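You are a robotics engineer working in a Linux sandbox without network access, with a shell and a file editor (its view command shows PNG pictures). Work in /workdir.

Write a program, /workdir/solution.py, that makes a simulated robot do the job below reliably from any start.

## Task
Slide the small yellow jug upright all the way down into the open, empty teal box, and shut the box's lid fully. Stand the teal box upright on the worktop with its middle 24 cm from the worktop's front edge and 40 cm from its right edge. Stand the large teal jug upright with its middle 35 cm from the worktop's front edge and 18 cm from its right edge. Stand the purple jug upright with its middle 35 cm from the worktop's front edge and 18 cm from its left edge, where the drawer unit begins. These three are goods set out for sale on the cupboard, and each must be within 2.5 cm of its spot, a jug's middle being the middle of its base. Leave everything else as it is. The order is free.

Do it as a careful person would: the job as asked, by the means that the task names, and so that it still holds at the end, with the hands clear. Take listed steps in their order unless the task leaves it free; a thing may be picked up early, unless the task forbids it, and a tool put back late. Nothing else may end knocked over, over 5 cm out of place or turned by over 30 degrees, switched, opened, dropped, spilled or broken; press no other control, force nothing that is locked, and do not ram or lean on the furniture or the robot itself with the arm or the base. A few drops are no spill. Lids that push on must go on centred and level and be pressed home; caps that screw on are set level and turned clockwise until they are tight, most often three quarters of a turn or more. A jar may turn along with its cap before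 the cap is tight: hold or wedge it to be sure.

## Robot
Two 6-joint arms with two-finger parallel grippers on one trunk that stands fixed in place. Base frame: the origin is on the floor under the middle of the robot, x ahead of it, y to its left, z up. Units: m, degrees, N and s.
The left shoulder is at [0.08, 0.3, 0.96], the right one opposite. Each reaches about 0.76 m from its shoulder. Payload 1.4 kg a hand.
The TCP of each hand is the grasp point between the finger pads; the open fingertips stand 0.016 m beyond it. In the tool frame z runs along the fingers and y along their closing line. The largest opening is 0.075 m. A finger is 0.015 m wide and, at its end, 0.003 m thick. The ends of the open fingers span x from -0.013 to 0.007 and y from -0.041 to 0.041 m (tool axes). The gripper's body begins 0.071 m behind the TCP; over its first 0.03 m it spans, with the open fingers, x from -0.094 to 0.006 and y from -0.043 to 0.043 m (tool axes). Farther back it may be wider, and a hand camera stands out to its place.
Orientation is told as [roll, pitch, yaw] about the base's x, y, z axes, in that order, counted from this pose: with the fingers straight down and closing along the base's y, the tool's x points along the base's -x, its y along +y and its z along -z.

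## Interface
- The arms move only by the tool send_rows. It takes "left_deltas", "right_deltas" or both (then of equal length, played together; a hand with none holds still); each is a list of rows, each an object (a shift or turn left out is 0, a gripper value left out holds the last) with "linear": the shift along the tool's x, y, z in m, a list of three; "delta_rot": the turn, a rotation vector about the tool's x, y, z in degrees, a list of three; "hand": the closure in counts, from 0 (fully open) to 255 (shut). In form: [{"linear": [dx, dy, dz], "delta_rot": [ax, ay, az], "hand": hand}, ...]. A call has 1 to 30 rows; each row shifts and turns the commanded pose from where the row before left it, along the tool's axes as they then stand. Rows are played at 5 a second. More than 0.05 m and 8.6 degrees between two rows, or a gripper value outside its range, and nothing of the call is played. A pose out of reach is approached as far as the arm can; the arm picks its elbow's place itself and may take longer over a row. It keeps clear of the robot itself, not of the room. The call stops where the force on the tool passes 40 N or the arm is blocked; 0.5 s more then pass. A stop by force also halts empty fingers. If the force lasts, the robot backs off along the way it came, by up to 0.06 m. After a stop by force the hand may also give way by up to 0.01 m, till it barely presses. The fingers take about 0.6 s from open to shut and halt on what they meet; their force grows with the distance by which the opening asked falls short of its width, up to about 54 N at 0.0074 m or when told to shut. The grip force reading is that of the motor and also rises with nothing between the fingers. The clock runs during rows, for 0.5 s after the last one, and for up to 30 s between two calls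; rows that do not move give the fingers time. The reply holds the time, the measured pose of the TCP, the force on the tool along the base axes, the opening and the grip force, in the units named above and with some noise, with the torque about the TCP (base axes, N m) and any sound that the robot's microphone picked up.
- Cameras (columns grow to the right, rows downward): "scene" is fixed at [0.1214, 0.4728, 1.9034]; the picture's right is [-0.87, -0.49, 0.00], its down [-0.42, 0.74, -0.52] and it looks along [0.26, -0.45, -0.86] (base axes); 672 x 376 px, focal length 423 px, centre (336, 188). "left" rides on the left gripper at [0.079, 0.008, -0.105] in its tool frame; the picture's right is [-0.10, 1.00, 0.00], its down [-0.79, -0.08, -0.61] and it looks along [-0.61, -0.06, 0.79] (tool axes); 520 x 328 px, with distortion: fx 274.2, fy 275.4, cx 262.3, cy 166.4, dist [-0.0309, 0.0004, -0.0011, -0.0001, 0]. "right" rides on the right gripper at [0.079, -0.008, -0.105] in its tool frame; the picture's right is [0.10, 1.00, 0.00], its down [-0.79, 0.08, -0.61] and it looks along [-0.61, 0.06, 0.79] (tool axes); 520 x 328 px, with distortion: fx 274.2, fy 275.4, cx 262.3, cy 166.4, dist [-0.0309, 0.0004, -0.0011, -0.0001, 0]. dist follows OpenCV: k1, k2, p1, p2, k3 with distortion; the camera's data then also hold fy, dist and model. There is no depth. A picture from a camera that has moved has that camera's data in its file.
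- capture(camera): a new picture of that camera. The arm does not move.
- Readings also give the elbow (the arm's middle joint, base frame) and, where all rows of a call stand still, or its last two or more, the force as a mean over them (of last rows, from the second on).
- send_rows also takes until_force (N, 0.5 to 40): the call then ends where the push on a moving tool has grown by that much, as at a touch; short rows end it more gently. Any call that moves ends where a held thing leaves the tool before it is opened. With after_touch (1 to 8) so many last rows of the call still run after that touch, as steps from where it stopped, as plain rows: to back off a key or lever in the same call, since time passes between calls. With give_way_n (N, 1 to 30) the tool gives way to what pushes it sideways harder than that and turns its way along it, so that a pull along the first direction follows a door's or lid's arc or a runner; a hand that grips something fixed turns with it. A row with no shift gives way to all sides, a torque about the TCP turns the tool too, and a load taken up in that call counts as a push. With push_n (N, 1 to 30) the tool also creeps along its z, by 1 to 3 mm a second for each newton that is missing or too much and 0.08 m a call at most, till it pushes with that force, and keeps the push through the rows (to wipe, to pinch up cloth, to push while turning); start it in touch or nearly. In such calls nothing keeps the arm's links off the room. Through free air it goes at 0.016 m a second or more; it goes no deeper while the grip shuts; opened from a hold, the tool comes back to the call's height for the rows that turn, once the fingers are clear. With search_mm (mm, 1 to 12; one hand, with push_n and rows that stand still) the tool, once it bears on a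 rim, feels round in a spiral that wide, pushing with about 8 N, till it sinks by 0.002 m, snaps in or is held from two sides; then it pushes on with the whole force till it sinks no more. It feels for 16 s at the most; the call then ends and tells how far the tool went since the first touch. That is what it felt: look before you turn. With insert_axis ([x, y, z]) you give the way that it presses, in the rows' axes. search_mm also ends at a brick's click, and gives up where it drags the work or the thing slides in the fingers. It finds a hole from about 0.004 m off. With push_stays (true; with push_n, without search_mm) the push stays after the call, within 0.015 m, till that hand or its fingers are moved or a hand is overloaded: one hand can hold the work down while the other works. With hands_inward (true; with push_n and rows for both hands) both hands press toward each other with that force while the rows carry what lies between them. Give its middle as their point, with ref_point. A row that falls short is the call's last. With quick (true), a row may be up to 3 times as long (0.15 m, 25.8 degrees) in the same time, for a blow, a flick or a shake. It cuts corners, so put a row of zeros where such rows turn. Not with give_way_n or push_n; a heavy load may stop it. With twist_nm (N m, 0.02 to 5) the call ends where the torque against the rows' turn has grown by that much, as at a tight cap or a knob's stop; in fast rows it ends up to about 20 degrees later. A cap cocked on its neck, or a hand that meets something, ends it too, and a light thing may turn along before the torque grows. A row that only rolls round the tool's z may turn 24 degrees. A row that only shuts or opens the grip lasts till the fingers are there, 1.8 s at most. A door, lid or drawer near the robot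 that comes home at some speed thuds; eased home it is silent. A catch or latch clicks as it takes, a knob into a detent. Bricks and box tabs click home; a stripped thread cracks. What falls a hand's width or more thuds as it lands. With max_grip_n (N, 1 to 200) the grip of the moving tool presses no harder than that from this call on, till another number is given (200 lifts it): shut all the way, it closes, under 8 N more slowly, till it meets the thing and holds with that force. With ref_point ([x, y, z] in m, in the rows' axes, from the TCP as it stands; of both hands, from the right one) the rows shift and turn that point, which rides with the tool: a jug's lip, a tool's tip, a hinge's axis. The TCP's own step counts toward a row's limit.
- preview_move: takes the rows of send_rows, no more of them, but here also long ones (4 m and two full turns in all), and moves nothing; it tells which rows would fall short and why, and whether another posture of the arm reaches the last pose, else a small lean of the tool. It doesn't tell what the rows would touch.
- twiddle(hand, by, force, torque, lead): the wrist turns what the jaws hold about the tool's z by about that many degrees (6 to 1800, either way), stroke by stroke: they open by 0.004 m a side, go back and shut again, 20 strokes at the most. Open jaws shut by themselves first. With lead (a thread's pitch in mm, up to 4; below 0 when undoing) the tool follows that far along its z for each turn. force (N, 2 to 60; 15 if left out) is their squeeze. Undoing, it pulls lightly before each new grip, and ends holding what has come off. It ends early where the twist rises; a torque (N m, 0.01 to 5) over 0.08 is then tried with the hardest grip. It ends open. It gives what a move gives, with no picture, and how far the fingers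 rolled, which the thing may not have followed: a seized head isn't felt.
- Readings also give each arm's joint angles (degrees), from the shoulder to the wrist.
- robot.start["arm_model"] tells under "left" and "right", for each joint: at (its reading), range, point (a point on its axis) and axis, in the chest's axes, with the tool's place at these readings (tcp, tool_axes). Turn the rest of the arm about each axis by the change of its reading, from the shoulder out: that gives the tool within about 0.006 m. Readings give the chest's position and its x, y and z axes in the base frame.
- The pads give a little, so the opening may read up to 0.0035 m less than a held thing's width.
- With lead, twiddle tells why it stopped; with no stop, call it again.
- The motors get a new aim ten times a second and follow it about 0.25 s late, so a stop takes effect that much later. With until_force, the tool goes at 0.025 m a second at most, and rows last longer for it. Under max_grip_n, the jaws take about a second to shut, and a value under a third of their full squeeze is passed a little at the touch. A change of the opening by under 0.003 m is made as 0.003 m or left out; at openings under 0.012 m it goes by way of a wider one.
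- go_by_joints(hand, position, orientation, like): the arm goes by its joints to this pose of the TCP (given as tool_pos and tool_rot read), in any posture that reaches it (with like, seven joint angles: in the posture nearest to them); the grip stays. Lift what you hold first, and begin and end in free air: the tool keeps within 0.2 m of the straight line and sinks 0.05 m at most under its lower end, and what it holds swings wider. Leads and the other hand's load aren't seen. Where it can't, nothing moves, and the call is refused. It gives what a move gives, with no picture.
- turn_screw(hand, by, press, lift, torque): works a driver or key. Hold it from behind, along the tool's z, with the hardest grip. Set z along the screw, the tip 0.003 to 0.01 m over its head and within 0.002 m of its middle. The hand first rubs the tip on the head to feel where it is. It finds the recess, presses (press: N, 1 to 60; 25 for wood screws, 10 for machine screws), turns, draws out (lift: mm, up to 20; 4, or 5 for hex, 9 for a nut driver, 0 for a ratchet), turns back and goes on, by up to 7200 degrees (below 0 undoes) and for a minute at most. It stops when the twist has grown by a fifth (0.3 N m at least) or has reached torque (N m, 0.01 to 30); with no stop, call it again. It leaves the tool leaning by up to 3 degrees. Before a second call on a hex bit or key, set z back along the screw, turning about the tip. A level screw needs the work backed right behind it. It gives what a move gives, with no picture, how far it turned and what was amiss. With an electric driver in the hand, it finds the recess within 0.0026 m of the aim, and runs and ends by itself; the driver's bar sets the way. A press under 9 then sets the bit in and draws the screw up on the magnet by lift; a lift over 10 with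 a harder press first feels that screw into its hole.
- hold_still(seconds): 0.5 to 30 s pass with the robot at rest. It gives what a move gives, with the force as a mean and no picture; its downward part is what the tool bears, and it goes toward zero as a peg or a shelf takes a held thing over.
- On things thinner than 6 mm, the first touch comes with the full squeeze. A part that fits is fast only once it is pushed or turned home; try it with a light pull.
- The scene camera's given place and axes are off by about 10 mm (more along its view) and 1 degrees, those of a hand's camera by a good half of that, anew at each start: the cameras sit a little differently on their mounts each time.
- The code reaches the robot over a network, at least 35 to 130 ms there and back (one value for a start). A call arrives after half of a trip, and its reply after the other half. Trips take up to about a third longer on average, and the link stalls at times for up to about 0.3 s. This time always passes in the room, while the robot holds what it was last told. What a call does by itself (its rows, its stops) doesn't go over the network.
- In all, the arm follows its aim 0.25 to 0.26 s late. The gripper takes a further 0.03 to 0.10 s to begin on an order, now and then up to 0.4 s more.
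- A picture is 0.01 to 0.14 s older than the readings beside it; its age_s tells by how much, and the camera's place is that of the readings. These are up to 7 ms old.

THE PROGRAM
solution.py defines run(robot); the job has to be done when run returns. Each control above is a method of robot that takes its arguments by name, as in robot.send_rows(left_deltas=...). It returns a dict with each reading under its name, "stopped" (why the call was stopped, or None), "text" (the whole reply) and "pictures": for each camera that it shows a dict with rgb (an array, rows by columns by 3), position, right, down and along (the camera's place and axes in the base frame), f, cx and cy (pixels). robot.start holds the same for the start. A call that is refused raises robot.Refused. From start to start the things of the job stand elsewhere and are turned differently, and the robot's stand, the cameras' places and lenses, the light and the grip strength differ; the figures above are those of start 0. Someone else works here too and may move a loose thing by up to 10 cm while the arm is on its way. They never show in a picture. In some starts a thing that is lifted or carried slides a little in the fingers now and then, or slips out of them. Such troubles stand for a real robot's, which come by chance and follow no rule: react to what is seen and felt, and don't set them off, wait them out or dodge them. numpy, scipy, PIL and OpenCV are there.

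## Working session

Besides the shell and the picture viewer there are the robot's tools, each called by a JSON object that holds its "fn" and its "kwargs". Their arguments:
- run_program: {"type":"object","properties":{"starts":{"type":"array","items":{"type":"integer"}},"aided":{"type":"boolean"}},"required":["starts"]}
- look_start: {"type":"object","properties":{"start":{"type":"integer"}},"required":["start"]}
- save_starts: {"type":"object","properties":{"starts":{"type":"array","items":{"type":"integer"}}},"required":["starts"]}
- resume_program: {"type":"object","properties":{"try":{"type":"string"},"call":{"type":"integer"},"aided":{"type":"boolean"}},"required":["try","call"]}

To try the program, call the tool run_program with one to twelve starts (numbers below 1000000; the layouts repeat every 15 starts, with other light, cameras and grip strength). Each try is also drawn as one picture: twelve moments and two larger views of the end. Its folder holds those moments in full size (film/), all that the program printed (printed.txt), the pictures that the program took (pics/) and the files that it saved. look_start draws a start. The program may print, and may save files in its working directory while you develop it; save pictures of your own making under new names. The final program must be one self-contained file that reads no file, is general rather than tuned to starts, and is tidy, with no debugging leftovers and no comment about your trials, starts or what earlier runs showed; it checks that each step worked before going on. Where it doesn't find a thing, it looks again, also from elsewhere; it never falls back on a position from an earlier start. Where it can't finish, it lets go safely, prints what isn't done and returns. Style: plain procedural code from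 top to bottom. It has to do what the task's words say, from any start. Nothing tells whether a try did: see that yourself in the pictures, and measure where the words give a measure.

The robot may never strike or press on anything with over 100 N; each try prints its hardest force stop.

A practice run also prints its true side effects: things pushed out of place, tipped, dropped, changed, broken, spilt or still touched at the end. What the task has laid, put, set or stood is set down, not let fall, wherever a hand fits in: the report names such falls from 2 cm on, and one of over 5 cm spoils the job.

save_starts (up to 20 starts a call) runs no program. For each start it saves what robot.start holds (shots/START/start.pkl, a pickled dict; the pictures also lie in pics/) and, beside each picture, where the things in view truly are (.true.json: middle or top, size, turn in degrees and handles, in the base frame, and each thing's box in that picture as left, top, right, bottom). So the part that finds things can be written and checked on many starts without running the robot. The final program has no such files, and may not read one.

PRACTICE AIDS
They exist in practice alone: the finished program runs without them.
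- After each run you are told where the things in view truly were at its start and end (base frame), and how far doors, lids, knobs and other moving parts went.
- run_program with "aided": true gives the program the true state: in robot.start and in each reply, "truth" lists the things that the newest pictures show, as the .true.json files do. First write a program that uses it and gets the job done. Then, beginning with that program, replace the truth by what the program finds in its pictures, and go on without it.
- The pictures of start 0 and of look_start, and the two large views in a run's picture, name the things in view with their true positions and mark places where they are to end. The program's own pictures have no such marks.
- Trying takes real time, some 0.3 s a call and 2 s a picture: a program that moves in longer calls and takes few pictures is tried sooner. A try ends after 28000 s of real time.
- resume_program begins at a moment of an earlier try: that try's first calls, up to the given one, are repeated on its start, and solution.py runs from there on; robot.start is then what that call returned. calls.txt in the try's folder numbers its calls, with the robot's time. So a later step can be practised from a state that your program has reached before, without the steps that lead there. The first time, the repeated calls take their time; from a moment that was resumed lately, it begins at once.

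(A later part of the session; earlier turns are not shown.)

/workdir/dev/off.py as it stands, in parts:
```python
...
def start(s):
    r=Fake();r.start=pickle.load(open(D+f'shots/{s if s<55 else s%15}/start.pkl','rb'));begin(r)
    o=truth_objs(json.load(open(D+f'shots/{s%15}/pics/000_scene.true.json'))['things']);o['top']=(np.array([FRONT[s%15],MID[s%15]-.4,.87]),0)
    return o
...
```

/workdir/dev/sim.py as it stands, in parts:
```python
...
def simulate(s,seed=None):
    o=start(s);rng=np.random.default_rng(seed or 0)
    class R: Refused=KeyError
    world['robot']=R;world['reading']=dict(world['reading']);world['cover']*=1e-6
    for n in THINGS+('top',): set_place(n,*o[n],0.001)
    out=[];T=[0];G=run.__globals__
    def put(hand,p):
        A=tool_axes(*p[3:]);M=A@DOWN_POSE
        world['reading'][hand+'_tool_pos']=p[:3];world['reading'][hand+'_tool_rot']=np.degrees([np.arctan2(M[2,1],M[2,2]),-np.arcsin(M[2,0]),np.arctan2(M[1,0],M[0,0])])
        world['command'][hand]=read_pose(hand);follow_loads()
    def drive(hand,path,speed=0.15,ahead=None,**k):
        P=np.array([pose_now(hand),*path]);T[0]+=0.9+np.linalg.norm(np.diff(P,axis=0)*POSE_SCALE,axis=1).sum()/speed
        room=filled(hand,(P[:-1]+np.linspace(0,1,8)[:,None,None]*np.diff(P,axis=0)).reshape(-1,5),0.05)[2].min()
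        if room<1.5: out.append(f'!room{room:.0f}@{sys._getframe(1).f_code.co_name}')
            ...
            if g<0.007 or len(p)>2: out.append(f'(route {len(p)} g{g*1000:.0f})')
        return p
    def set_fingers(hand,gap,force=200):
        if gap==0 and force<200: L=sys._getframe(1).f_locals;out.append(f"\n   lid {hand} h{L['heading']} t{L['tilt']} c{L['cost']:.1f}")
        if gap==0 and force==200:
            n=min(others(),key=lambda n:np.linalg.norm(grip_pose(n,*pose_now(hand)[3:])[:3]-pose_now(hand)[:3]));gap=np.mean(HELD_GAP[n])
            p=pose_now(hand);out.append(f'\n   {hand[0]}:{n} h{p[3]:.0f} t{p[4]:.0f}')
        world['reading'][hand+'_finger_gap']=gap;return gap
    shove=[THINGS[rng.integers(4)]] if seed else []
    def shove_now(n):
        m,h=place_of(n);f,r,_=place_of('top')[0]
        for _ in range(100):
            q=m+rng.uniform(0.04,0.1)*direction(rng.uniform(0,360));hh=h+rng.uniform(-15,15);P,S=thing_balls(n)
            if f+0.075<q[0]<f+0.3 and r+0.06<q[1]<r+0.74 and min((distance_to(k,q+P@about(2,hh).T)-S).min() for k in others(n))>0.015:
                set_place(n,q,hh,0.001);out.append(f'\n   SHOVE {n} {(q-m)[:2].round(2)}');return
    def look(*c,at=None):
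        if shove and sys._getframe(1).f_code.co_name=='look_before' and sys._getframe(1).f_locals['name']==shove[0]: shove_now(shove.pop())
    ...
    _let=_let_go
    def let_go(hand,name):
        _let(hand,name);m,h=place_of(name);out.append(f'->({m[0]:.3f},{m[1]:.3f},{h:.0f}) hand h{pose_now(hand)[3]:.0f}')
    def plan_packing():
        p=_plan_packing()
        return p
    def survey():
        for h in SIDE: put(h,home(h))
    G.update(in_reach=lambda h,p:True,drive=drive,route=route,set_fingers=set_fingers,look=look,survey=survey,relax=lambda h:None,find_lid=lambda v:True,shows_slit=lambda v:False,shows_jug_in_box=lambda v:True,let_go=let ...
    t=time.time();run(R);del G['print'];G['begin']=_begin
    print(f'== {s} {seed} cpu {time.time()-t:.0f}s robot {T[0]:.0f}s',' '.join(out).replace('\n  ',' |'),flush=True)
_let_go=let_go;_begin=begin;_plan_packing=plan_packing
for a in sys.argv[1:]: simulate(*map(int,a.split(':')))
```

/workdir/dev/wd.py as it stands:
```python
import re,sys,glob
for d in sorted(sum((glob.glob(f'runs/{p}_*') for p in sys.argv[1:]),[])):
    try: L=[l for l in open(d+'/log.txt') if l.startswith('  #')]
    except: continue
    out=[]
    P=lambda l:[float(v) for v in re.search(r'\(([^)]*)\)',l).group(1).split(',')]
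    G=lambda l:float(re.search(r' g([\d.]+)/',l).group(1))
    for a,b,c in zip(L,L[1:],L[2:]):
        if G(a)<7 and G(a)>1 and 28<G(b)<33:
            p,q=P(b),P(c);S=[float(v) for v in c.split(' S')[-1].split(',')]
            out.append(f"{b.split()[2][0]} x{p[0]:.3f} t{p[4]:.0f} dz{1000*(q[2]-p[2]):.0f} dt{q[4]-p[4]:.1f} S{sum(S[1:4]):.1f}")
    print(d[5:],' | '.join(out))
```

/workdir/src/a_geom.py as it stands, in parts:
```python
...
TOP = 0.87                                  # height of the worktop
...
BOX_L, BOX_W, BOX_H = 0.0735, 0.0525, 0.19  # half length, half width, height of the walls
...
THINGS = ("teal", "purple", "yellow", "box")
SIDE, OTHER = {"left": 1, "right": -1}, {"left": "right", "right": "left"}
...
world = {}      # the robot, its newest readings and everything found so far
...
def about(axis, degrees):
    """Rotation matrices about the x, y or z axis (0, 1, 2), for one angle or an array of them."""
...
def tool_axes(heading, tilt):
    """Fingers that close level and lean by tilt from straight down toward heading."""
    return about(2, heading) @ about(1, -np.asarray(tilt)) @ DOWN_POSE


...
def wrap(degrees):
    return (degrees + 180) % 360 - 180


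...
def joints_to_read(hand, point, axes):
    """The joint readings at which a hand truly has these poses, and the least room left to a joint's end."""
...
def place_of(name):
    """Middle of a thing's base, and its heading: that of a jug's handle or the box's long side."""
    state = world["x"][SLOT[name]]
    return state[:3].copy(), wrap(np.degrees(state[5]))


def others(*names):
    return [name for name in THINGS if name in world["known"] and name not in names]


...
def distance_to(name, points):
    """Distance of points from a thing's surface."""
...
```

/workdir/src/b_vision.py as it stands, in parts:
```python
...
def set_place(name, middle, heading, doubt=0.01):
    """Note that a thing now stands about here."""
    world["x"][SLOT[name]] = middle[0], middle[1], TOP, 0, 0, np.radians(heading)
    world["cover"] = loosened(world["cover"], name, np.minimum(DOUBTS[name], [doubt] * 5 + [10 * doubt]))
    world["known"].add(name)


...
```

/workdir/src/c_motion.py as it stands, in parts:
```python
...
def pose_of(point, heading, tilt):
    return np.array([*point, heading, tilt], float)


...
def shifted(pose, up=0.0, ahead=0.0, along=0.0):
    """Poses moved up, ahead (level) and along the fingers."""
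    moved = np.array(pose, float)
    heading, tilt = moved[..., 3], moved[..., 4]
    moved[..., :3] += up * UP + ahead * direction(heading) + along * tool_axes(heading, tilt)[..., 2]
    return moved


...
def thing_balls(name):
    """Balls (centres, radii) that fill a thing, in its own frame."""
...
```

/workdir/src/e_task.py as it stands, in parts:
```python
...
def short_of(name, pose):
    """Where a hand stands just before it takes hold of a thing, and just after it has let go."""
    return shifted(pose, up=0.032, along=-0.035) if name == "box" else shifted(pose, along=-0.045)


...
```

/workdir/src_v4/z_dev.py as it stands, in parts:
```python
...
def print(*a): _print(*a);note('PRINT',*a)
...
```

{"fn": "run_program", "kwargs": {"starts": [262,253,254,209,258,242,263,264,268,269,276,277]}}

```text
start 262: the program ran to its end; ended at 259 s after 193 calls; force stops 0; side effects: none; picture: runs/026_start262/film.png
truly, at the start (base frame, m): small vacuum jug middle [0.531, -0.188, 0.945], turned -3.0 degrees; small jug box middle [0.528, 0.023, 0.966], turned -180.0 degrees; store cupboard worktop top [0.648, -0.05, 0.87], turned -90.0 degrees; small jug box lid middle [0.528, -0.065, 1.103], turned to 133.6 degrees (shut 0.0, open 170.0); large vacuum jug middle [0.472, -0.374, 0.972], turned -180.0 degrees; medium vacuum jug middle [0.461, 0.288, 0.957], turned -180.0 degrees; medium jug lid middle [0.477, 0.288, 1.04], turned 180.0 degrees; small jug lid middle [0.515, -0.187, 1.015], turned -3.0 degrees; large jug lid middle [0.488, -0.374, 1.07], turned 180.0 degrees; right store cupboard door middle [0.397, -0.249, 0.491], turned to 0.0 degrees (shut 0.0, open 108.0); left store cupboard door middle [0.397, 0.149, 0.491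], turned to 0.0 degrees (shut 0.0, open 108.0)
truly, at the end (base frame, m): small jug box middle [0.609, -0.048, 0.966], turned -177.0 degrees; small jug box lid middle [0.609, -0.047, 1.061], turned to -0.0 degrees (shut 0.0, open 170.0); large vacuum jug middle [0.7, -0.281, 0.972], turned -170.0 degrees; medium vacuum jug middle [0.699, 0.173, 0.957], turned -175.0 degrees
truly, parts that move: small jug box lid turns from 0 (shut) to 170 (open) degrees: 133.6 at the start, -0 to 164 on the way, -0 at the end; right store cupboard door turns from 0 (shut) to 108 (open) degrees: 0 at the start, 0 to 0 on the way, 0 at the end; left store cupboard door turns from 0 (shut) to 108 (open) degrees: 0 at the start, 0 to 0 on the way, 0 at the end
Trouble: the box is not to be seen from close by.
Done.

start 253: the program ran to its end; ended at 257 s after 179 calls; force stops 0; side effects: none; picture: runs/026_start253/film.png
truly, at the start (base frame, m): small vacuum jug middle [0.554, -0.193, 0.945], turned -108.0 degrees; small jug box middle [0.589, 0.075, 0.966], turned -180.0 degrees; small jug box lid middle [0.589, -0.013, 1.103], turned to 133.6 degrees (shut 0.0, open 170.0); large vacuum jug middle [0.484, -0.389, 0.972], turned -180.0 degrees; medium vacuum jug middle [0.468, 0.304, 0.957], turned -180.0 degrees; medium jug lid middle [0.484, 0.304, 1.04], turned 180.0 degrees; large jug lid middle [0.5, -0.389, 1.07], turned 180.0 degrees; small jug lid middle [0.559, -0.177, 1.015], turned -108.0 degrees; right store cupboard door middle [0.447, -0.249, 0.491], turned to 0.0 degrees (shut 0.0, open 108.0); left store cupboard door middle [0.447, 0.149, 0.491], turned to 0.0 degrees (shut 0.0, open 108.0)
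truly, at the end (base frame, m): small jug box middle [0.656, -0.045, 0.966], turned -174.0 degrees; small jug box lid middle [0.655, -0.044, 1.061], turned to -0.0 degrees (shut 0.0, open 170.0); large vacuum jug middle [0.751, -0.278, 0.972], turned -171.0 degrees; medium vacuum jug middle [0.75, 0.174, 0.957], turned -178.0 degrees
truly, parts that move: small jug box lid turns from 0 (shut) to 170 (open) degrees: 133.6 at the start, -0 to 170 on the way, -0 at the end; right store cupboard door turns from 0 (shut) to 108 (open) degrees: 0 at the start, 0 to 0 on the way, 0 at the end; left store cupboard door turns from 0 (shut) to 108 (open) degrees: 0 at the start, 0 to 0 on the way, 0 at the end
Done.

start 254: the program ran to its end; ended at 263 s after 179 calls; force stops 0; side effects: none; picture: runs/026_start254/film.png
truly, at the start (base frame, m): small vacuum jug middle [0.57, -0.142, 0.945], turned -97.0 degrees; small jug box middle [0.582, 0.012, 0.966], turned -180.0 degrees; store cupboard worktop top [0.698, -0.05, 0.87], turned -90.0 degrees; small jug box lid middle [0.582, -0.076, 1.103], turned to 133.6 degrees (shut 0.0, open 170.0); large vacuum jug middle [0.526, -0.316, 0.972], turned -180.0 degrees; medium vacuum jug middle [0.501, 0.155, 0.957], turned -180.0 degrees; large jug lid middle [0.542, -0.316, 1.07], turned 180.0 degrees; medium jug lid middle [0.517, 0.155, 1.04], turned 180.0 degrees; small jug lid middle [0.572, -0.126, 1.015], turned -97.0 degrees; right store cupboard door middle [0.447, -0.249, 0.491], turned to 0.0 degrees (shut 0.0, open 108.0); left store cupboard door middle [0.447, 0.149, 0.491], turned to 0.0 degrees (shut 0.0, open 108.0)
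truly, at the end (base frame, m): small jug box middle [0.66, -0.05, 0.966], turned -174.0 degrees; small jug box lid middle [0.66, -0.049, 1.061], turned to -0.0 degrees (shut 0.0, open 170.0); large vacuum jug middle [0.752, -0.271, 0.972], turned -179.0 degrees; medium vacuum jug middle [0.747, 0.162, 0.957], turned -176.0 degrees
truly, parts that move: small jug box lid turns from 0 (shut) to 170 (open) degrees: 133.6 at the start, -0 to 168 on the way, -0 at the end; right store cupboard door turns from 0 (shut) to 108 (open) degrees: 0 at the start, 0 to 0 on the way, 0 at the end; left store cupboard door turns from 0 (shut) to 108 (open) degrees: 0 at the start, 0 to 0 on the way, 0 at the end
Done.

start 209: the program ran to its end; ended at 265 s after 192 calls; force stops 0; side effects: none; picture: runs/026_start209/film.png
truly, at the start (base frame, m): small vacuum jug middle [0.57, -0.142, 0.945], turned -97.0 degrees; small jug box middle [0.582, 0.012, 0.966], turned -180.0 degrees; small jug box lid middle [0.582, -0.076, 1.103], turned to 133.6 degrees (shut 0.0, open 170.0); large vacuum jug middle [0.526, -0.316, 0.972], turned -180.0 degrees; medium vacuum jug middle [0.501, 0.155, 0.957], turned -180.0 degrees; medium jug lid middle [0.517, 0.155, 1.04], turned 180.0 degrees; large jug lid middle [0.542, -0.316, 1.07], turned 180.0 degrees; right store cupboard door middle [0.447, -0.249, 0.491], turned to 0.0 degrees (shut 0.0, open 108.0); left store cupboard door middle [0.447, 0.149, 0.491], turned to 0.0 degrees (shut 0.0, open 108.0)
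truly, at the end (base frame, m): small jug box middle [0.667, -0.054, 0.966], turned -164.0 degrees; small jug box lid middle [0.667, -0.053, 1.061], turned to -0.0 degrees (shut 0.0, open 170.0); large vacuum jug middle [0.749, -0.272, 0.972], turned 180.0 degrees; medium vacuum jug middle [0.747, 0.163, 0.957], turned -179.0 degrees
truly, parts that move: small jug box lid turns from 0 (shut) to 170 (open) degrees: 133.6 at the start, -0 to 169.6 on the way, -0 at the end; right store cupboard door turns from 0 (shut) to 108 (open) degrees: 0 at the start, 0 to 0 on the way, 0 at the end; left store cupboard door turns from 0 (shut) to 108 (open) degrees: 0 at the start, 0 to 0 on the way, 0 at the end
Trouble: the box is not to be seen from close by.
Done.

start 258: the program ran to its end; ended at 276 s after 197 calls; force stops 0; side effects: none; picture: runs/026_start258/film.png
truly, at the start (base frame, m): small vacuum jug middle [0.525, -0.003, 0.945], turned 107.0 degrees; small jug box middle [0.535, 0.15, 0.966], turned -180.0 degrees; store cupboard worktop top [0.648, -0.05, 0.87], turned -90.0 degrees; small jug box lid middle [0.535, 0.062, 1.103], turned to 133.6 degrees (shut 0.0, open 170.0); large vacuum jug middle [0.452, -0.278, 0.972], turned -180.0 degrees; medium vacuum jug middle [0.453, 0.304, 0.957], turned -180.0 degrees; medium jug lid middle [0.469, 0.304, 1.04], turned 180.0 degrees; large jug lid middle [0.468, -0.278, 1.07], turned 180.0 degrees; right store cupboard door middle [0.397, -0.249, 0.491], turned to 0.0 degrees (shut 0.0, open 108.0); top supply unit drawer middle [0.582, 0.67, 0.744], slid to 0.0 (shut 0.0, open 0.445); small jug lid middle [0.53, -0.019, 1.015], turned 107.0 degrees
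truly, at the end (base frame, m): small jug box middle [0.606, -0.051, 0.966], turned -175.0 degrees; small jug box lid middle [0.606, -0.049, 1.061], turned to -0.0 degrees (shut 0.0, open 170.0); large vacuum jug middle [0.699, -0.271, 0.972], turned 179.0 degrees; medium vacuum jug middle [0.699, 0.17, 0.957], turned -178.0 degrees
truly, parts that move: small jug box lid turns from 0 (shut) to 170 (open) degrees: 133.6 at the start, -0 to 164.4 on the way, -0 at the end; right store cupboard door turns from 0 (shut) to 108 (open) degrees: 0 at the start, 0 to 0 on the way, 0 at the end; top supply unit drawer slides from 0 (shut) to 445 (open) mm: 0 at the start, 0 to 0 on the way, 0 at the end
Trouble: the box is not to be seen from close by.
Done.

start 242: the program ran to its end; ended at 255 s after 180 calls; force stops 0; side effects: none; picture: runs/026_start242/film.png
truly, at the start (base frame, m): small vacuum jug middle [0.552, -0.159, 0.945], turned 60.0 degrees; small jug box middle [0.589, 0.091, 0.966], turned -180.0 degrees; store cupboard worktop top [0.648, -0.05, 0.87], turned -90.0 degrees; small jug box lid middle [0.589, 0.003, 1.103], turned to 133.6 degrees (shut 0.0, open 170.0); large vacuum jug middle [0.474, -0.399, 0.972], turned -180.0 degrees; medium vacuum jug middle [0.495, 0.299, 0.957], turned -180.0 degrees; medium jug lid middle [0.511, 0.299, 1.04], turned 180.0 degrees; large jug lid middle [0.49, -0.399, 1.07], turned 180.0 degrees; small jug lid middle [0.544, -0.173, 1.015], turned 60.0 degrees; right store cupboard door middle [0.397, -0.249, 0.491], turned to 0.0 degrees (shut 0.0, open 108.0); left store cupboard door middle [0.397, 0.149, 0.491], turned to 0.0 degrees (shut 0.0, open 108.0)
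truly, at the end (base frame, m): small jug box middle [0.603, -0.047, 0.966], turned 179.0 degrees; small jug box lid middle [0.603, -0.046, 1.061], turned to -0.0 degrees (shut 0.0, open 170.0); large vacuum jug middle [0.699, -0.279, 0.972], turned -172.0 degrees; medium vacuum jug middle [0.7, 0.168, 0.957], turned -174.0 degrees
truly, parts that move: small jug box lid turns from 0 (shut) to 170 (open) degrees: 133.6 at the start, -0 to 169.9 on the way, -0 at the end; right store cupboard door turns from 0 (shut) to 108 (open) degrees: 0 at the start, 0 to 0 on the way, 0 at the end; left store cupboard door turns from 0 (shut) to 108 (open) degrees: 0 at the start, 0 to 0 on the way, 0 at the end
Done.

start 263: the program ran to its end; ended at 254 s after 186 calls; force stops 0; side effects: none; picture: runs/026_start263/film.png
truly, at the start (base frame, m): small vacuum jug middle [0.538, -0.128, 0.945], turned -31.0 degrees; small jug box middle [0.52, 0.069, 0.966], turned -180.0 degrees; store cupboard worktop top [0.648, 0.0, 0.87], turned -90.0 degrees; small jug box lid middle [0.52, -0.019, 1.103], turned to 133.6 degrees (shut 0.0, open 170.0); large vacuum jug middle [0.455, -0.335, 0.972], turned -180.0 degrees; medium vacuum jug middle [0.498, 0.263, 0.957], turned -180.0 degrees; medium jug lid middle [0.514, 0.263, 1.04], turned 180.0 degrees; large jug lid middle [0.471, -0.335, 1.07], turned 180.0 degrees; small jug lid middle [0.524, -0.12, 1.015], turned -31.0 degrees; right store cupboard door middle [0.397, -0.199, 0.491], turned to 0.0 degrees (shut 0.0, open 108.0); left store cupboard door middle [0.397, 0.199, 0.491], turned to 0.0 degrees (shut 0.0, open 108.0)
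truly, at the end (base frame, m): small jug box middle [0.608, -0.008, 0.966], turned 179.0 degrees; small jug box lid middle [0.608, -0.007, 1.061], turned to -0.0 degrees (shut 0.0, open 170.0); large vacuum jug middle [0.702, -0.224, 0.972], turned -167.0 degrees; medium vacuum jug middle [0.699, 0.222, 0.957], turned -176.0 degrees
truly, parts that move: small jug box lid turns from 0 (shut) to 170 (open) degrees: 133.6 at the start, -0 to 158.9 on the way, -0 at the end; right store cupboard door turns from 0 (shut) to 108 (open) degrees: 0 at the start, 0 to 0 on the way, 0 at the end; left store cupboard door turns from 0 (shut) to 108 (open) degrees: 0 at the start, 0 to 0 on the way, 0 at the end
Done.

start 264: the program ran to its end; ended at 246 s after 180 calls; force stops 0; side effects: none; picture: runs/026_start264/film.png
truly, at the start (base frame, m): small vacuum jug middle [0.556, -0.205, 0.945], turned 59.0 degrees; small jug box middle [0.584, 0.093, 0.966], turned -180.0 degrees; store cupboard worktop top [0.648, -0.1, 0.87], turned -90.0 degrees; small jug box lid middle [0.584, 0.005, 1.103], turned to 133.6 degrees (shut 0.0, open 170.0); large vacuum jug middle [0.508, -0.367, 0.972], turned -180.0 degrees; medium vacuum jug middle [0.461, 0.251, 0.957], turned -180.0 degrees; medium jug lid middle [0.477, 0.251, 1.04], turned 180.0 degrees; small jug lid middle [0.548, -0.219, 1.015], turned 59.0 degrees; large jug lid middle [0.524, -0.367, 1.07], turned 180.0 degrees; top supply unit drawer middle [0.582, 0.62, 0.744], slid to 0.0 (shut 0.0, open 0.445); right store cupboard door middle [0.397, -0.299, 0.491], turned to 0.0 degrees (shut 0.0, open 108.0); microfibre cloth middle [0.647, 0.621, 0.873], its own corners [[0.824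, 0.464, 0.873], [0.803, 0.786, 0.875], [0.48, 0.772, 0.873], [0.501, 0.45, 0.875]], 100% lying open
truly, at the end (base frame, m): small jug box middle [0.601, -0.1, 0.966], turned 180.0 degrees; small jug box lid middle [0.601, -0.099, 1.061], turned to -0.0 degrees (shut 0.0, open 170.0); large vacuum jug middle [0.7, -0.329, 0.972], turned -170.0 degrees; medium vacuum jug middle [0.7, 0.123, 0.957], turned -175.0 degrees
truly, parts that move: small jug box lid turns from 0 (shut) to 170 (open) degrees: 133.6 at the start, -0 to 170 on the way, -0 at the end; top supply unit drawer slides from 0 (shut) to 445 (open) mm: 0 at the start, 0 to 0 on the way, 0 at the end; right store cupboard door turns from 0 (shut) to 108 (open) degrees: 0 at the start, 0 to 0 on the way, 0 at the end
Done.

start 268: the program ran to its end; ended at 257 s after 183 calls; force stops 0; side effects: none; picture: runs/026_start268/film.png
truly, at the start (base frame, m): small vacuum jug middle [0.554, -0.193, 0.945], turned -108.0 degrees; small jug box middle [0.589, 0.075, 0.966], turned -180.0 degrees; store cupboard worktop top [0.698, -0.05, 0.87], turned -90.0 degrees; small jug box lid middle [0.589, -0.013, 1.103], turned to 133.6 degrees (shut 0.0, open 170.0); large vacuum jug middle [0.484, -0.389, 0.972], turned -180.0 degrees; medium vacuum jug middle [0.468, 0.304, 0.957], turned -180.0 degrees; medium jug lid middle [0.484, 0.304, 1.04], turned 180.0 degrees; large jug lid middle [0.5, -0.389, 1.07], turned 180.0 degrees; small jug lid middle [0.559, -0.177, 1.015], turned -108.0 degrees; right store cupboard door middle [0.447, -0.249, 0.491], turned to 0.0 degrees (shut 0.0, open 108.0); left store cupboard door middle [0.447, 0.149, 0.491], turned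 to 0.0 degrees (shut 0.0, open 108.0)
truly, at the end (base frame, m): small jug box middle [0.654, -0.05, 0.966], turned -172.0 degrees; small jug box lid middle [0.654, -0.048, 1.061], turned to -0.0 degrees (shut 0.0, open 170.0); large vacuum jug middle [0.751, -0.28, 0.972], turned -171.0 degrees; medium vacuum jug middle [0.749, 0.17, 0.957], turned -175.0 degrees
truly, parts that move: small jug box lid turns from 0 (shut) to 170 (open) degrees: 133.6 at the start, -0 to 161.1 on the way, -0 at the end; right store cupboard door turns from 0 (shut) to 108 (open) degrees: 0 at the start, 0 to 0 on the way, 0 at the end; left store cupboard door turns from 0 (shut) to 108 (open) degrees: 0 at the start, 0 to 0 on the way, 0 at the end
Done.

start 269: the program ran to its end; ended at 261 s after 193 calls; force stops 0; side effects: none; picture: runs/026_start269/film.png
truly, at the start (base frame, m): small vacuum jug middle [0.57, -0.142, 0.945], turned -97.0 degrees; small jug box middle [0.582, 0.012, 0.966], turned -180.0 degrees; small jug box lid middle [0.582, -0.076, 1.103], turned to 133.6 degrees (shut 0.0, open 170.0); large vacuum jug middle [0.526, -0.316, 0.972], turned -180.0 degrees; medium vacuum jug middle [0.501, 0.155, 0.957], turned -180.0 degrees; medium jug lid middle [0.517, 0.155, 1.04], turned 180.0 degrees; large jug lid middle [0.542, -0.316, 1.07], turned 180.0 degrees; right store cupboard door middle [0.447, -0.249, 0.491], turned to 0.0 degrees (shut 0.0, open 108.0); left store cupboard door middle [0.447, 0.149, 0.491], turned to 0.0 degrees (shut 0.0, open 108.0)
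truly, at the end (base frame, m): small jug box middle [0.656, -0.046, 0.966], turned -173.0 degrees; small jug box lid middle [0.656, -0.045, 1.061], turned to -0.0 degrees (shut 0.0, open 170.0); large vacuum jug middle [0.749, -0.271, 0.972], turned 180.0 degrees; medium vacuum jug middle [0.748, 0.16, 0.957], turned -179.0 degrees
truly, parts that move: small jug box lid turns from 0 (shut) to 170 (open) degrees: 133.6 at the start, -0 to 170 on the way, -0 at the end; right store cupboard door turns from 0 (shut) to 108 (open) degrees: 0 at the start, 0 to 0 on the way, 0 at the end; left store cupboard door turns from 0 (shut) to 108 (open) degrees: 0 at the start, 0 to 0 on the way, 0 at the end
Trouble: the box has been moved.
Done.

start 276: the program ran to its end; ended at 257 s after 186 calls; force stops 0; side effects: none; picture: runs/026_start276/film.png
truly, at the start (base frame, m): small vacuum jug middle [0.584, -0.166, 0.945], turned 46.0 degrees; small jug box middle [0.596, 0.008, 0.966], turned -180.0 degrees; store cupboard worktop top [0.698, -0.1, 0.87], turned -90.0 degrees; small jug box lid middle [0.596, -0.08, 1.103], turned to 133.6 degrees (shut 0.0, open 170.0); large vacuum jug middle [0.525, -0.408, 0.972], turned -180.0 degrees; medium vacuum jug middle [0.47, 0.136, 0.957], turned -180.0 degrees; medium jug lid middle [0.486, 0.136, 1.04], turned 180.0 degrees; large jug lid middle [0.541, -0.408, 1.07], turned 180.0 degrees; small jug lid middle [0.573, -0.178, 1.015], turned 46.0 degrees; right store cupboard door middle [0.447, -0.299, 0.491], turned to 0.0 degrees (shut 0.0, open 108.0)
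truly, at the end (base frame, m): small jug box middle [0.661, -0.097, 0.966], turned -178.0 degrees; small jug box lid middle [0.661, -0.096, 1.061], turned to -0.0 degrees (shut 0.0, open 170.0); large vacuum jug middle [0.749, -0.327, 0.972], turned 178.0 degrees; medium vacuum jug middle [0.749, 0.116, 0.957], turned -178.0 degrees
truly, parts that move: small jug box lid turns from 0 (shut) to 170 (open) degrees: 133.6 at the start, -0 to 146.7 on the way, -0 at the end; right store cupboard door turns from 0 (shut) to 108 (open) degrees: 0 at the start, 0 to 0 on the way, 0 at the end
Done.

start 277: the program ran to its end; ended at 262 s after 190 calls; force stops 0; side effects: none; picture: runs/026_start277/film.png
truly, at the start (base frame, m): small vacuum jug middle [0.531, -0.188, 0.945], turned -3.0 degrees; small jug box middle [0.528, 0.023, 0.966], turned -180.0 degrees; store cupboard worktop top [0.648, -0.05, 0.87], turned -90.0 degrees; small jug box lid middle [0.528, -0.065, 1.103], turned to 133.6 degrees (shut 0.0, open 170.0); large vacuum jug middle [0.472, -0.374, 0.972], turned -180.0 degrees; medium vacuum jug middle [0.461, 0.288, 0.957], turned -180.0 degrees; medium jug lid middle [0.477, 0.288, 1.04], turned 180.0 degrees; large jug lid middle [0.488, -0.374, 1.07], turned 180.0 degrees; small jug lid middle [0.515, -0.187, 1.015], turned -3.0 degrees; right store cupboard door middle [0.397, -0.249, 0.491], turned to 0.0 degrees (shut 0.0, open 108.0); left store cupboard door middle [0.397, 0.149, 0.491], turned to 0.0 degrees (shut 0.0, open 108.0)
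truly, at the end (base frame, m): small jug box middle [0.608, -0.047, 0.966], turned -176.0 degrees; small jug box lid middle [0.608, -0.046, 1.061], turned to -0.0 degrees (shut 0.0, open 170.0); large vacuum jug middle [0.701, -0.279, 0.972], turned -171.0 degrees; medium vacuum jug middle [0.699, 0.169, 0.957], turned -177.0 degrees
truly, parts that move: small jug box lid turns from 0 (shut) to 170 (open) degrees: 133.6 at the start, -0 to 170 on the way, -0 at the end; right store cupboard door turns from 0 (shut) to 108 (open) degrees: 0 at the start, 0 to 0 on the way, 0 at the end; left store cupboard door turns from 0 (shut) to 108 (open) degrees: 0 at the start, 0 to 0 on the way, 0 at the end
Done.
```

```bash
cd /workdir; python dev/wd.py 026; for s in 262 209 258 269; do echo == $s; grep -B5 -A7 "PRINT Trouble" runs/026_start$s/log.txt | cut -c1-150; done
```

```text
026_start209 r x0.479 t58 dz43 dt-0.8 S-0.9 | r x0.633 t65 dz37 dt-0.8 S-0.7
026_start242 l x0.433 t58 dz51 dt0.0 S0.4 | l x0.581 t58 dz40 dt-0.7 S-1.1
026_start253 l x0.491 t58 dz41 dt-0.7 S-0.7 | r x0.634 t65 dz32 dt-1.2 S-1.2
026_start254 l x0.492 t59 dz43 dt-0.7 S-0.6 | r x0.639 t64 dz36 dt-1.0 S-0.9
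026_start258 l x0.436 t66 dz38 dt-0.7 S-0.6 | r x0.590 t58 dz41 dt-0.7 S-0.7
026_start262 l x0.435 t65 dz38 dt-0.6 S-0.8 | r x0.587 t58 dz42 dt-0.8 S-0.9
026_start263 l x0.432 t59 dz52 dt0.0 S0.4 | l x0.595 t57 dz40 dt-0.9 S-0.9
026_start264 l x0.439 t58 dz47 dt-0.4 S-0.1 | r x0.590 t58 dz39 dt-1.1 S-1.1
026_start268 l x0.491 t59 dz43 dt-0.5 S-0.5 | r x0.631 t64 dz40 dt-0.6 S-0.9
026_start269 r x0.484 t64 dz39 dt-0.6 S-0.7 | r x0.636 t65 dz36 dt-0.9 S-0.9
026_start276 l x0.488 t58 dz53 dt0.3 S0.9 | r x0.643 t65 dz32 dt-1.5 S-1.3
026_start277 l x0.428 t58 dz52 dt-0.2 S0.2 | r x0.588 t58 dz42 dt-0.7 S-0.6
== 262
LOOK 17 l te25/93 ye22/92 bo43/88 to29/100 |
  #60 t72 l3 (0.342,0.062,1.052,-12.0,40.8) F-1,1,-1 g30.2/0  S-0.1,0.3,-0.5,-0.3,-0.4,-0.2
  #61 t75 l11 (0.479,0.074,1.100,0.2,58.1) F-1,2,-1 g30.2/0  S0.3,0.5,-0.5,-0.3,-0.3,0.0
LOOK 18 l  |
LOOK 19 s te77/82 pu37/88 ye59/63 to86/86 |
PRINT Trouble: the box is not to be seen from close by.
  #65 t79 l13 (0.245,0.303,1.119,-11.3,33.1) F-1,0,-4 g30.2/0  S0.0,-0.1,-0.5,0.5,0.3,0.3
  #66 t80 l3 (0.244,0.303,1.120,-11.4,33.2) F0,-2,-2 g75.0/0  S-0.3,0.0,-0.3,0.2,-0.0,-0.1
LOOK 20 s te77/82 pu61/80 ye59/63 to101/101 |
LOOK 21 l pu83/88 bo57/86 to55/98 | bo(0.584,-0.012,0.870,-7,t0)
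LOOK 22 r te75/88 pu45/87 ye70/90 bo47/84 to35/100 |
  #72 t84 l12 (0.403,0.051,1.058,-19.6,41.6) F1,-0,1 g75.0/0  S-0.0,0.5,-0.6,-0.4,-0.1,-0.2
LOOK 23 l te44/98 ye27/96 bo44/90 to24/100 |
== 209
  #62 t76 l3 (0.402,0.045,1.056,-12.0,41.5) F-2,3,-2 g29.9/0  S-0.2,-0.0,0.3,-0.3,-0.3,-0.2
  #63 t79 l10 (0.533,0.060,1.102,-0.3,58.2) F-5,3,-2 g29.9/0  S0.3,1.0,-0.8,0.0,-0.4,-0.4
  #64 t80 l1 (0.539,0.061,1.099,0.7,58.2) F-6,3,-4 g29.9/0  S0.4,0.9,-0.9,0.3,-0.0,-0.2
LOOK 18 l  |
LOOK 19 s te68/91 pu81/86 ye74/79 to88/99 |
PRINT Trouble: the box is not to be seen from close by.
  #68 t84 l14 (0.243,0.301,1.118,-11.2,32.3) F0,-0,-4 g29.9/0  S0.6,0.0,-0.8,0.4,0.6,0.6
  #69 t86 l3 (0.241,0.300,1.119,-11.2,32.4) F0,-1,-2 g75.1/0  S0.6,0.2,-0.7,0.2,0.5,0.6
LOOK 20 s te68/91 pu83/88 ye76/81 bo67/66 to90/93 | bo(0.506,-0.021,0.870,11,t0)
LOOK 21 l pu84/89 ye24/104 bo82/98 to62/105 |
LOOK 22 r te55/73 pu37/67 ye65/82 bo57/89 to52/100 |
  #75 t90 r12 (0.322,-0.019,1.061,-2.1,41.6) F-2,-6,-3 g75.1/0  S0.2,0.1,0.6,-0.6,0.4,0.2
LOOK 23 r te37/97 pu41/63 bo48/100 to21/95 |
== 258
  #66 t84 l10 (0.492,0.200,1.094,-0.6,57.4) F-5,1,-3 g29.6/0  S-0.3,0.7,-1.0,-0.3,-0.8,-0.4
  #67 t85 l1 (0.500,0.200,1.103,0.3,58.8) F3,-1,3 g29.6/0  S-0.4,0.2,-0.1,-0.0,-0.4,-0.2
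  #68 t86 l1 (0.499,0.199,1.101,0.1,58.4) F5,-1,4 g29.6/0  S-0.3,-0.3,0.6,0.2,-0.1,-0.0
LOOK 18 l  |
LOOK 19 s te88/94 ye48/58 to76/95 |
PRINT Trouble: the box is not to be seen from close by.
  #72 t90 l11 (0.238,0.299,1.115,-11.9,32.1) F1,-3,-2 g29.6/0  S0.1,-0.2,-0.4,0.2,0.2,0.4
  #73 t91 l3 (0.238,0.299,1.116,-12.1,32.3) F1,-1,-2 g74.6/0  S-0.1,-0.1,-0.3,0.1,-0.1,0.0
LOOK 20 s te88/94 pu40/62 ye47/57 to81/101 |
LOOK 21 l pu62/78 bo63/79 to35/100 | bo(0.486,0.075,0.870,12,t0)
LOOK 22 r te81/86 pu27/82 ye79/92 bo83/85 to36/103 |
  #79 t95 l10 (0.298,0.079,1.056,-0.1,41.3) F-1,6,-4 g74.6/0  S-0.5,0.6,-0.8,-0.2,-0.9,-0.4
LOOK 23 l te30/71 pu51/58 bo40/89 to19/95 |
== 269
LOOK 17 l pu47/65 bo52/83 to20/100 |
  #61 t75 l3 (0.401,0.048,1.054,-11.6,41.3) F-2,3,-2 g30.5/0  S-0.1,0.5,-0.5,-0.1,-0.3,0.1
  #62 t78 l10 (0.537,0.060,1.100,-0.7,57.9) F-9,6,-6 g30.5/0  S0.2,0.5,-0.4,-0.2,-0.6,-0.2
LOOK 18 l  |
LOOK 19 s te63/79 pu69/73 ye83/88 bo46/85 to90/101 | bo(0.620,-0.034,0.870,1,t0)
PRINT Trouble: the box has been moved.
  #66 t82 l14 (0.245,0.303,1.118,-11.1,32.5) F1,-3,-1 g30.5/0  S0.3,-0.2,-0.6,0.5,0.5,0.3
  #67 t83 l3 (0.244,0.303,1.119,-11.1,32.8) F1,0,-1 g75.0/0  S0.2,0.0,-0.4,0.4,0.4,0.2
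LOOK 20 s te62/89 pu74/79 ye80/85 bo89/85 to97/100 |
LOOK 21 l pu71/87 ye23/100 bo50/93 to64/100 |
LOOK 22 r te55/71 pu80/85 ye64/80 bo49/86 to59/100 |
  #73 t88 r14 (0.436,0.005,1.062,-11.6,42.2) F-6,-9,-6 g75.0/0  S0.1,0.2,0.8,-0.7,0.5,0.1
LOOK 23 r te30/67 bo52/98 to17/100 |
```

```bash
cd /workdir/dev; export OMP_NUM_THREADS=1; grep -n "def start" -A16 off.py; cat > lay.py <<'E'
from off import *
R=[]
for s in range(15):
    o=start(s);f,r,_=o['top'][0];mid=r+0.4
    R.append([f,mid]+[v for n in THINGS for v in (o[n][0][0]-f,o[n][0][1]-mid,wrap(o[n][1]))])
R=np.array(R);np.set_printoptions(precision=3,suppress=True,linewidth=200);print(THINGS);print(R.min(0));print(R.max(0))
E
python lay.py
```

```text
8:def start(s):
9-    r=Fake();r.start=pickle.load(open(D+f'shots/{s if s<55 else s%15}/start.pkl','rb'));begin(r)
10-    o=truth_objs(json.load(open(D+f'shots/{s%15}/pics/000_scene.true.json'))['things']);o['top']=(np.array([FRONT[s%15],MID[s%15]-.4,.87]),0)
11-    return o
12-def errs(objs):
13-    return ' '.join(f"{n[:2]}:{((place_of(n)[0]-objs[n][0])[:2]*1000).round(1)}"+(f"{wrap(place_of(n)[1]-objs[n][1]):.1f}" if n in('box','top') else '') for n in THINGS+('top',) if n in world['known'] and n in objs)
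14-def drawv(view,s=2,mask=None):
15-    im=(np.clip(view['image'][:,:,::-1]*0.62,0,1)**0.8*255)
16-    eye=eye_of(view)
17-    if mask: im[...,0]+=50*(1-open_sight(view,eye,mask))
18-    im=cv2.resize(np.clip(im,0,255).astype(np.uint8),None,fx=s,fy=s,interpolation=cv2.INTER_CUBIC)
19-    for n in world['known']:
20-        m=place_of(n)[0];A=axes_of(n);e=outline(n,(eye[0]-m)@A)
21-        if e is None: continue
22-        P=e[0] if n not in JUGS else np.vstack([e[0],handle_line(n)])
23-        for p in project(view,eye,P@A.T+m): cv2.circle(im,tuple(np.round((p+0.5)*s-0.5).astype(int).tolist()),1,(0,0,255),-1)
24-    for n,f in view.get('fits',{}).items():
('teal', 'purple', 'yellow', 'box')
[   0.315   -0.15     0.085   -0.357 -180.       0.07     0.205 -180.       0.144   -0.168 -126.       0.155    0.062    0.   ]
[   0.415    0.       0.169   -0.228 -180.       0.194    0.354 -180.       0.209    0.039  151.       0.263    0.246    0.   ]
```

```bash
cd /workdir/dev; export OMP_NUM_THREADS=1; python - <<'E'
s=open('sim.py').read()
s=s.replace("""    out=[];T=[0]""","""    f,r=rng.choice([.315,.365,.415]),rng.choice([0,-.05,-.1,-.15])-.4;set_place('top',(f,r),0,0.001)
    LO={'teal':(.08,-.36),'purple':(.07,.2),'yellow':(.13,-.18),'box':(.14,.04)};HI={'teal':(.18,-.22),'purple':(.2,.355),'yellow':(.22,.05),'box':(.27,.25)}
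    while True:
        for n in THINGS: set_place(n,np.array([f,r+.4])+rng.uniform(LO[n],HI[n]),{'yellow':rng.uniform(-180,180),'box':0}.get(n,180),0.001)
        def gap(n):
            P,S=thing_balls(n);return min((distance_to(k,place_of(n)[0]+P@about(2,place_of(n)[1]).T)-S).min() for k in others(n))
        if min(gap(n) for n in THINGS)>0.012: break
    lay=f'F{f:.3f} M{r+.4:.2f} '+' '.join(f'{n[:2]}({place_of(n)[0][0]:.3f},{place_of(n)[0][1]:.3f},{place_of(n)[1]:.0f})' for n in THINGS)
    out=[lay];T=[0]""").replace("shove=[THINGS[rng.integers(4)]] if seed else []","shove=[('box','box','box','teal','purple','yellow')[rng.integers(6)]] if seed%2 else []")
s=s.replace("for a in sys.argv[1:]: simulate(*map(int,a.split(':')))","for a in sys.argv[1:]: simulate(int(a)%15,int(a))")
open('simr.py','w').write(s)
E
(python simr.py $(seq 1 30) > /tmp/r1.txt 2>&1 & python simr.py $(seq 31 60) > /tmp/r2.txt 2>&1; wait); cat /tmp/r1.txt /tmp/r2.txt | awk '{print $3,$5,$7,$NF}' | paste -sd'|' | cut -c1-2000; grep -hv "Done\.$" /tmp/r1.txt /tmp/r2.txt | cut -c1-900
```

```text
1 38s 157s Done.|2 7s 140s Done.|3 6s 146s Done.|4 8s 139s Done.|5 7s 130s Done.|6 7s 137s Done.|7 1s 52s spot.|8 7s 138s Done.|9 9s 140s Done.|10 7s 139s Done.|11 6s 138s Done.|12 7s 140s Done.|13 7s 144s Done.|14 7s 131s Done.|15 7s 146s Done.|16 8s 149s Done.|17 6s 144s Done.|18 33s 156s Done.|19 7s 142s Done.|20 22s 173s Done.|21 7s 137s Done.|22 7s 140s Done.|23 6s 139s Done.|24 6s 139s Done.|25 8s 150s Done.|26 6s 141s Done.|27 7s 138s Done.|28 8s 136s Done.|29 104s 149s Done.|30 6s 136s Done.|31 7s 140s Done.|32 6s 143s Done.|33 6s 147s Done.|34 6s 137s Done.|35 6s 139s Done.|36 7s 138s Done.|37 10s 148s Done.|38 234s 14s spot.|39 7s 146s Done.|40 7s 138s Done.|41 7s 137s Done.|42 7s 134s Done.|43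 7s 143s Done.|44 6s 144s Done.|45 6s 144s Done.|46 6s 134s Done.|47 7s 137s Done.|48 6s 136s Done.|49 16s 131s spot.|50 45s 32s spot.|51 6s 141s Done.|52 7s 139s Done.|53 6s 145s Done.|54 6s 137s Done.|55 7s 144s Done.|56 7s 135s Done.|57 9s 152s Done.|58 6s 137s Done.|59 14s 68s spot.|60 6s 137s Done.
== 7 7 cpu 1s robot 52s F0.415 M-0.10 te(0.540,-0.389,-180) pu(0.614,0.223,-180) ye(0.634,-0.230,-122) bo(0.635,-0.051,0)  | r:teal h-0 t62 ->(0.765,-0.320,-155) hand h25  | r:yellow h30 t45 ->(0.500,-0.380,-172) hand h-20  | SHOVE box [ 0.06 -0.03]  | Trouble: the box has been moved.  | Trouble: the box is out of reach.  | Trouble: the box is out of reach.  | Trouble: the box is out of reach.  | l:purple h0 t62 ->(0.765,0.120,-180) hand h0  | Trouble: the box is out of reach.  | Trouble: the box is out of reach.  | Trouble: the box is out of reach.  | Trouble: the box is out of reach.  | Not done: the yellow jug is not in the box; the box's lid is not shut; the box is 4.2 cm from its spot.
== 8 38 cpu 234s robot 14s F0.315 M-0.05 te(0.420,-0.309,-180) pu(0.506,0.156,-180) ye(0.490,-0.129,-6) bo(0.473,0.005,0)  | Trouble: the teal jug is out of reach.  | Trouble: the teal jug is out of reach.  | Trouble: the teal jug is out of reach.  | Trouble: the teal jug is out of reach. (route 5 g11) (route 5 g9) (route 3 g2) (route 5 g4) (route 5 g16) (route 5 g11) (route 5 g13) (route 1 g6) (route 4 g11)  | Trouble: the teal jug is out of reach. (route 5 g11) (route 5 g9) (route 3 g2) (route 5 g4) (route 5 g16) (route 5 g11) (route 5 g13) (route 1 g6) (route 4 g11)  | Trouble: the teal jug is out of reach. (route 5 g11) (route 5 g9) (route 3 g2) (route 5 g4) (route 5 g16) (route 5 g11) (route 5 g13) (route 1 g6) (route 4 g11)  | Trouble: the teal jug is out of reach. (route 5 g11)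 (route 5 g9) (route 3 g2) (route 5 g4) (route 5 g16) (route 5 g11) (route 5 g13) (route 1 g6) (route 4 g
== 4 49 cpu 16s robot 131s F0.315 M-0.05 te(0.410,-0.286,-180) pu(0.478,0.269,-180) ye(0.528,-0.212,140) bo(0.563,0.117,0)  | Trouble: the teal jug is out of reach.  | Trouble: the teal jug is out of reach.  | Trouble: the teal jug is out of reach.  | Trouble: the teal jug is out of reach. (route 7 g16)  | SHOVE yellow [-0.01  0.05]  | Trouble: the yellow jug has been moved. (route 4 g20)  | r:yellow h-20 t45 ->(0.490,-0.380,-171) hand h40  | l:box h-0 t58 ->(0.440,-0.125,5) hand h5  | r:yellow h25 t50 (route 5 g18)  | l:purple h-0 t62 ->(0.665,0.170,-180) hand h0  | r:box h5 t58 ->(0.555,-0.050,5) hand h5  | lid right h5.0 t70.0 c1.6 (route 3 g13)  | Trouble: the teal jug is out of reach.  | Trouble: the teal jug is out of reach.  | Trouble: the teal jug is out of reach.  | Trouble: the teal jug is out of reach.  | Not done: the teal jug is 25.6 cm from its spot.
== 5 50 cpu 45s robot 32s F0.415 M-0.15 te(0.578,-0.433,-180) pu(0.516,0.150,-180) ye(0.595,-0.237,-84) bo(0.683,-0.027,0)  | r:teal h0 t62 ->(0.765,-0.370,-165) hand h15  | r:yellow h40 t45 ->(0.500,-0.380,-174) hand h-50  | Trouble: the box is out of reach.  | Trouble: the box is out of reach.  | Trouble: the box is out of reach.  | Trouble: the box is out of reach. (route 4 g18) (route 4 g9)  | Trouble: the box is out of reach. (route 4 g18) (route 4 g9)  | Trouble: the box is out of reach. (route 4 g18) (route 4 g9)  | Trouble: the box is out of reach. (route 4 g18) (route 4 g9)  | Trouble: the box is out of reach.  | Trouble: the box is out of reach.  | Trouble: the box is out of reach.  | Trouble: the box is out of reach.  | Trouble: the box is out of reach. (route 4 g18) (route 4 g9)  | Trouble: the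 box is out of reach. (route 4 g18) (route 4 g9)  | Trouble: the box is out of reac
== 14 59 cpu 14s robot 68s F0.415 M-0.10 te(0.519,-0.451,-180) pu(0.608,0.248,-180) ye(0.634,-0.275,-74) bo(0.681,-0.028,0) (route 3 g39) (route 3 g23) (route 5 g21) (route 3 g21) (route 3 g14) (route 5 g31) (route 5 g8)  | r:yellow h-30 t55 ->(0.630,-0.203,6) hand h50  | SHOVE teal [0.   0.06]  | Trouble: the teal jug has been moved.  | r:teal h-15 t62 ->(0.765,-0.320,-175) hand h5  | r:yellow h30 t45 ->(0.500,-0.380,6) hand h30  | Trouble: the box is out of reach.  | Trouble: the box is out of reach.  | Trouble: the box is out of reach.  | Trouble: the box is out of reach.  | l:purple h0 t62 ->(0.765,0.120,-180) hand h0  | Trouble: the box is out of reach.  | Trouble: the box is out of reach.  | Trouble: the box is out of reach.  | Trouble: the box is out of reach.  | Not done: the yellow jug is not in the box; the box's lid is not shut; the box is 7.7 cm from its spot.
```

```bash
cd /workdir/dev; export OMP_NUM_THREADS=1; cat > reach.py <<'E'
from off import *
o=start(0);world['cover']*=1e-6
world['reading']=dict(world['reading'])
set_place('top',(0.365,-0.45),0,0.001)
def room(hand,m,f,off,depth,tilt,dh=0):
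    g=pose_of(m+about(2,f)@[off,BOX_W-0.001,BOX_H-depth],f+dh,tilt)
    P=np.array([g,short_of('box',g),shifted(g,up=0.008)])
    return joints_to_read(hand,P[:,:3],tool_axes(P[:,3],P[:,4]))[1].min()
xs=np.arange(0.6,0.8,0.005)
for name,opt in (('now',[(-0.015,0.011,65,0)]),('A',[(-0.04,0.002,68,0)]),('A2',[(-0.035,0.002,72,0)]),('A+G15',[(-0.04,0.002,68,d) for d in (-15,0,15)])):
    for f in (-12,0,12):
        print(name,f,[round(max([x for x in xs if max(room(h,np.array([x,y,TOP]),f,*a) for h in SIDE for a in opt)>4],default=0),3) for y in np.arange(-0.2,0.26,0.05)])
print([ (s,*start(s)['box'][0][:2].round(3)) for s in range(15)])
E
python reach.py | sed 's/np.float64//g; s/[()]//g'
```

```text
now -12 [0.695, 0.675, 0.64, 0.66, 0.685, 0.705, 0.72, 0.73, 0.73, 0.73]
now 0 [0.725, 0.705, 0.68, 0.65, 0.685, 0.705, 0.725, 0.735, 0.745, 0.745]
now 12 [0.74, 0.725, 0.705, 0.68, 0.66, 0.695, 0.72, 0.735, 0.745, 0.75]
A -12 [0.73, 0.705, 0.67, 0.695, 0.72, 0.74, 0.755, 0.76, 0.765, 0.765]
A 0 [0.755, 0.74, 0.715, 0.685, 0.715, 0.74, 0.76, 0.77, 0.78, 0.78]
A 12 [0.775, 0.76, 0.745, 0.72, 0.695, 0.725, 0.75, 0.765, 0.78, 0.785]
A2 -12 [0.74, 0.72, 0.69, 0.71, 0.735, 0.75, 0.765, 0.775, 0.775, 0.775]
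A2 0 [0.77, 0.75, 0.73, 0.7, 0.73, 0.755, 0.77, 0.78, 0.79, 0.79]
A2 12 [0.785, 0.775, 0.755, 0.73, 0.71, 0.74, 0.76, 0.78, 0.79, 0.795]
A+G15 -12 [0.745, 0.73, 0.705, 0.705, 0.725, 0.74, 0.755, 0.76, 0.765, 0.77]
A+G15 0 [0.765, 0.75, 0.73, 0.705, 0.73, 0.75, 0.765, 0.77, 0.78, 0.78]
A+G15 12 [0.775, 0.76, 0.745, 0.725, 0.725, 0.75, 0.765, 0.78, 0.785, 0.79]
[0, 0.541, 0.079, 1, 0.624, 0.188, 2, 0.589, 0.091, 3, 0.535, 0.15, 4, 0.595, -0.031, 5, 0.578, 0.146, 6, 0.596, 0.008, 7, 0.528, 0.023, 8, 0.52, 0.069, 9, 0.584, 0.093, 10, 0.594, 0.119, 11, 0.57, 0.008, 12, 0.625, -0.048, 13, 0.589, 0.075, 14, 0.582, 0.012]
```

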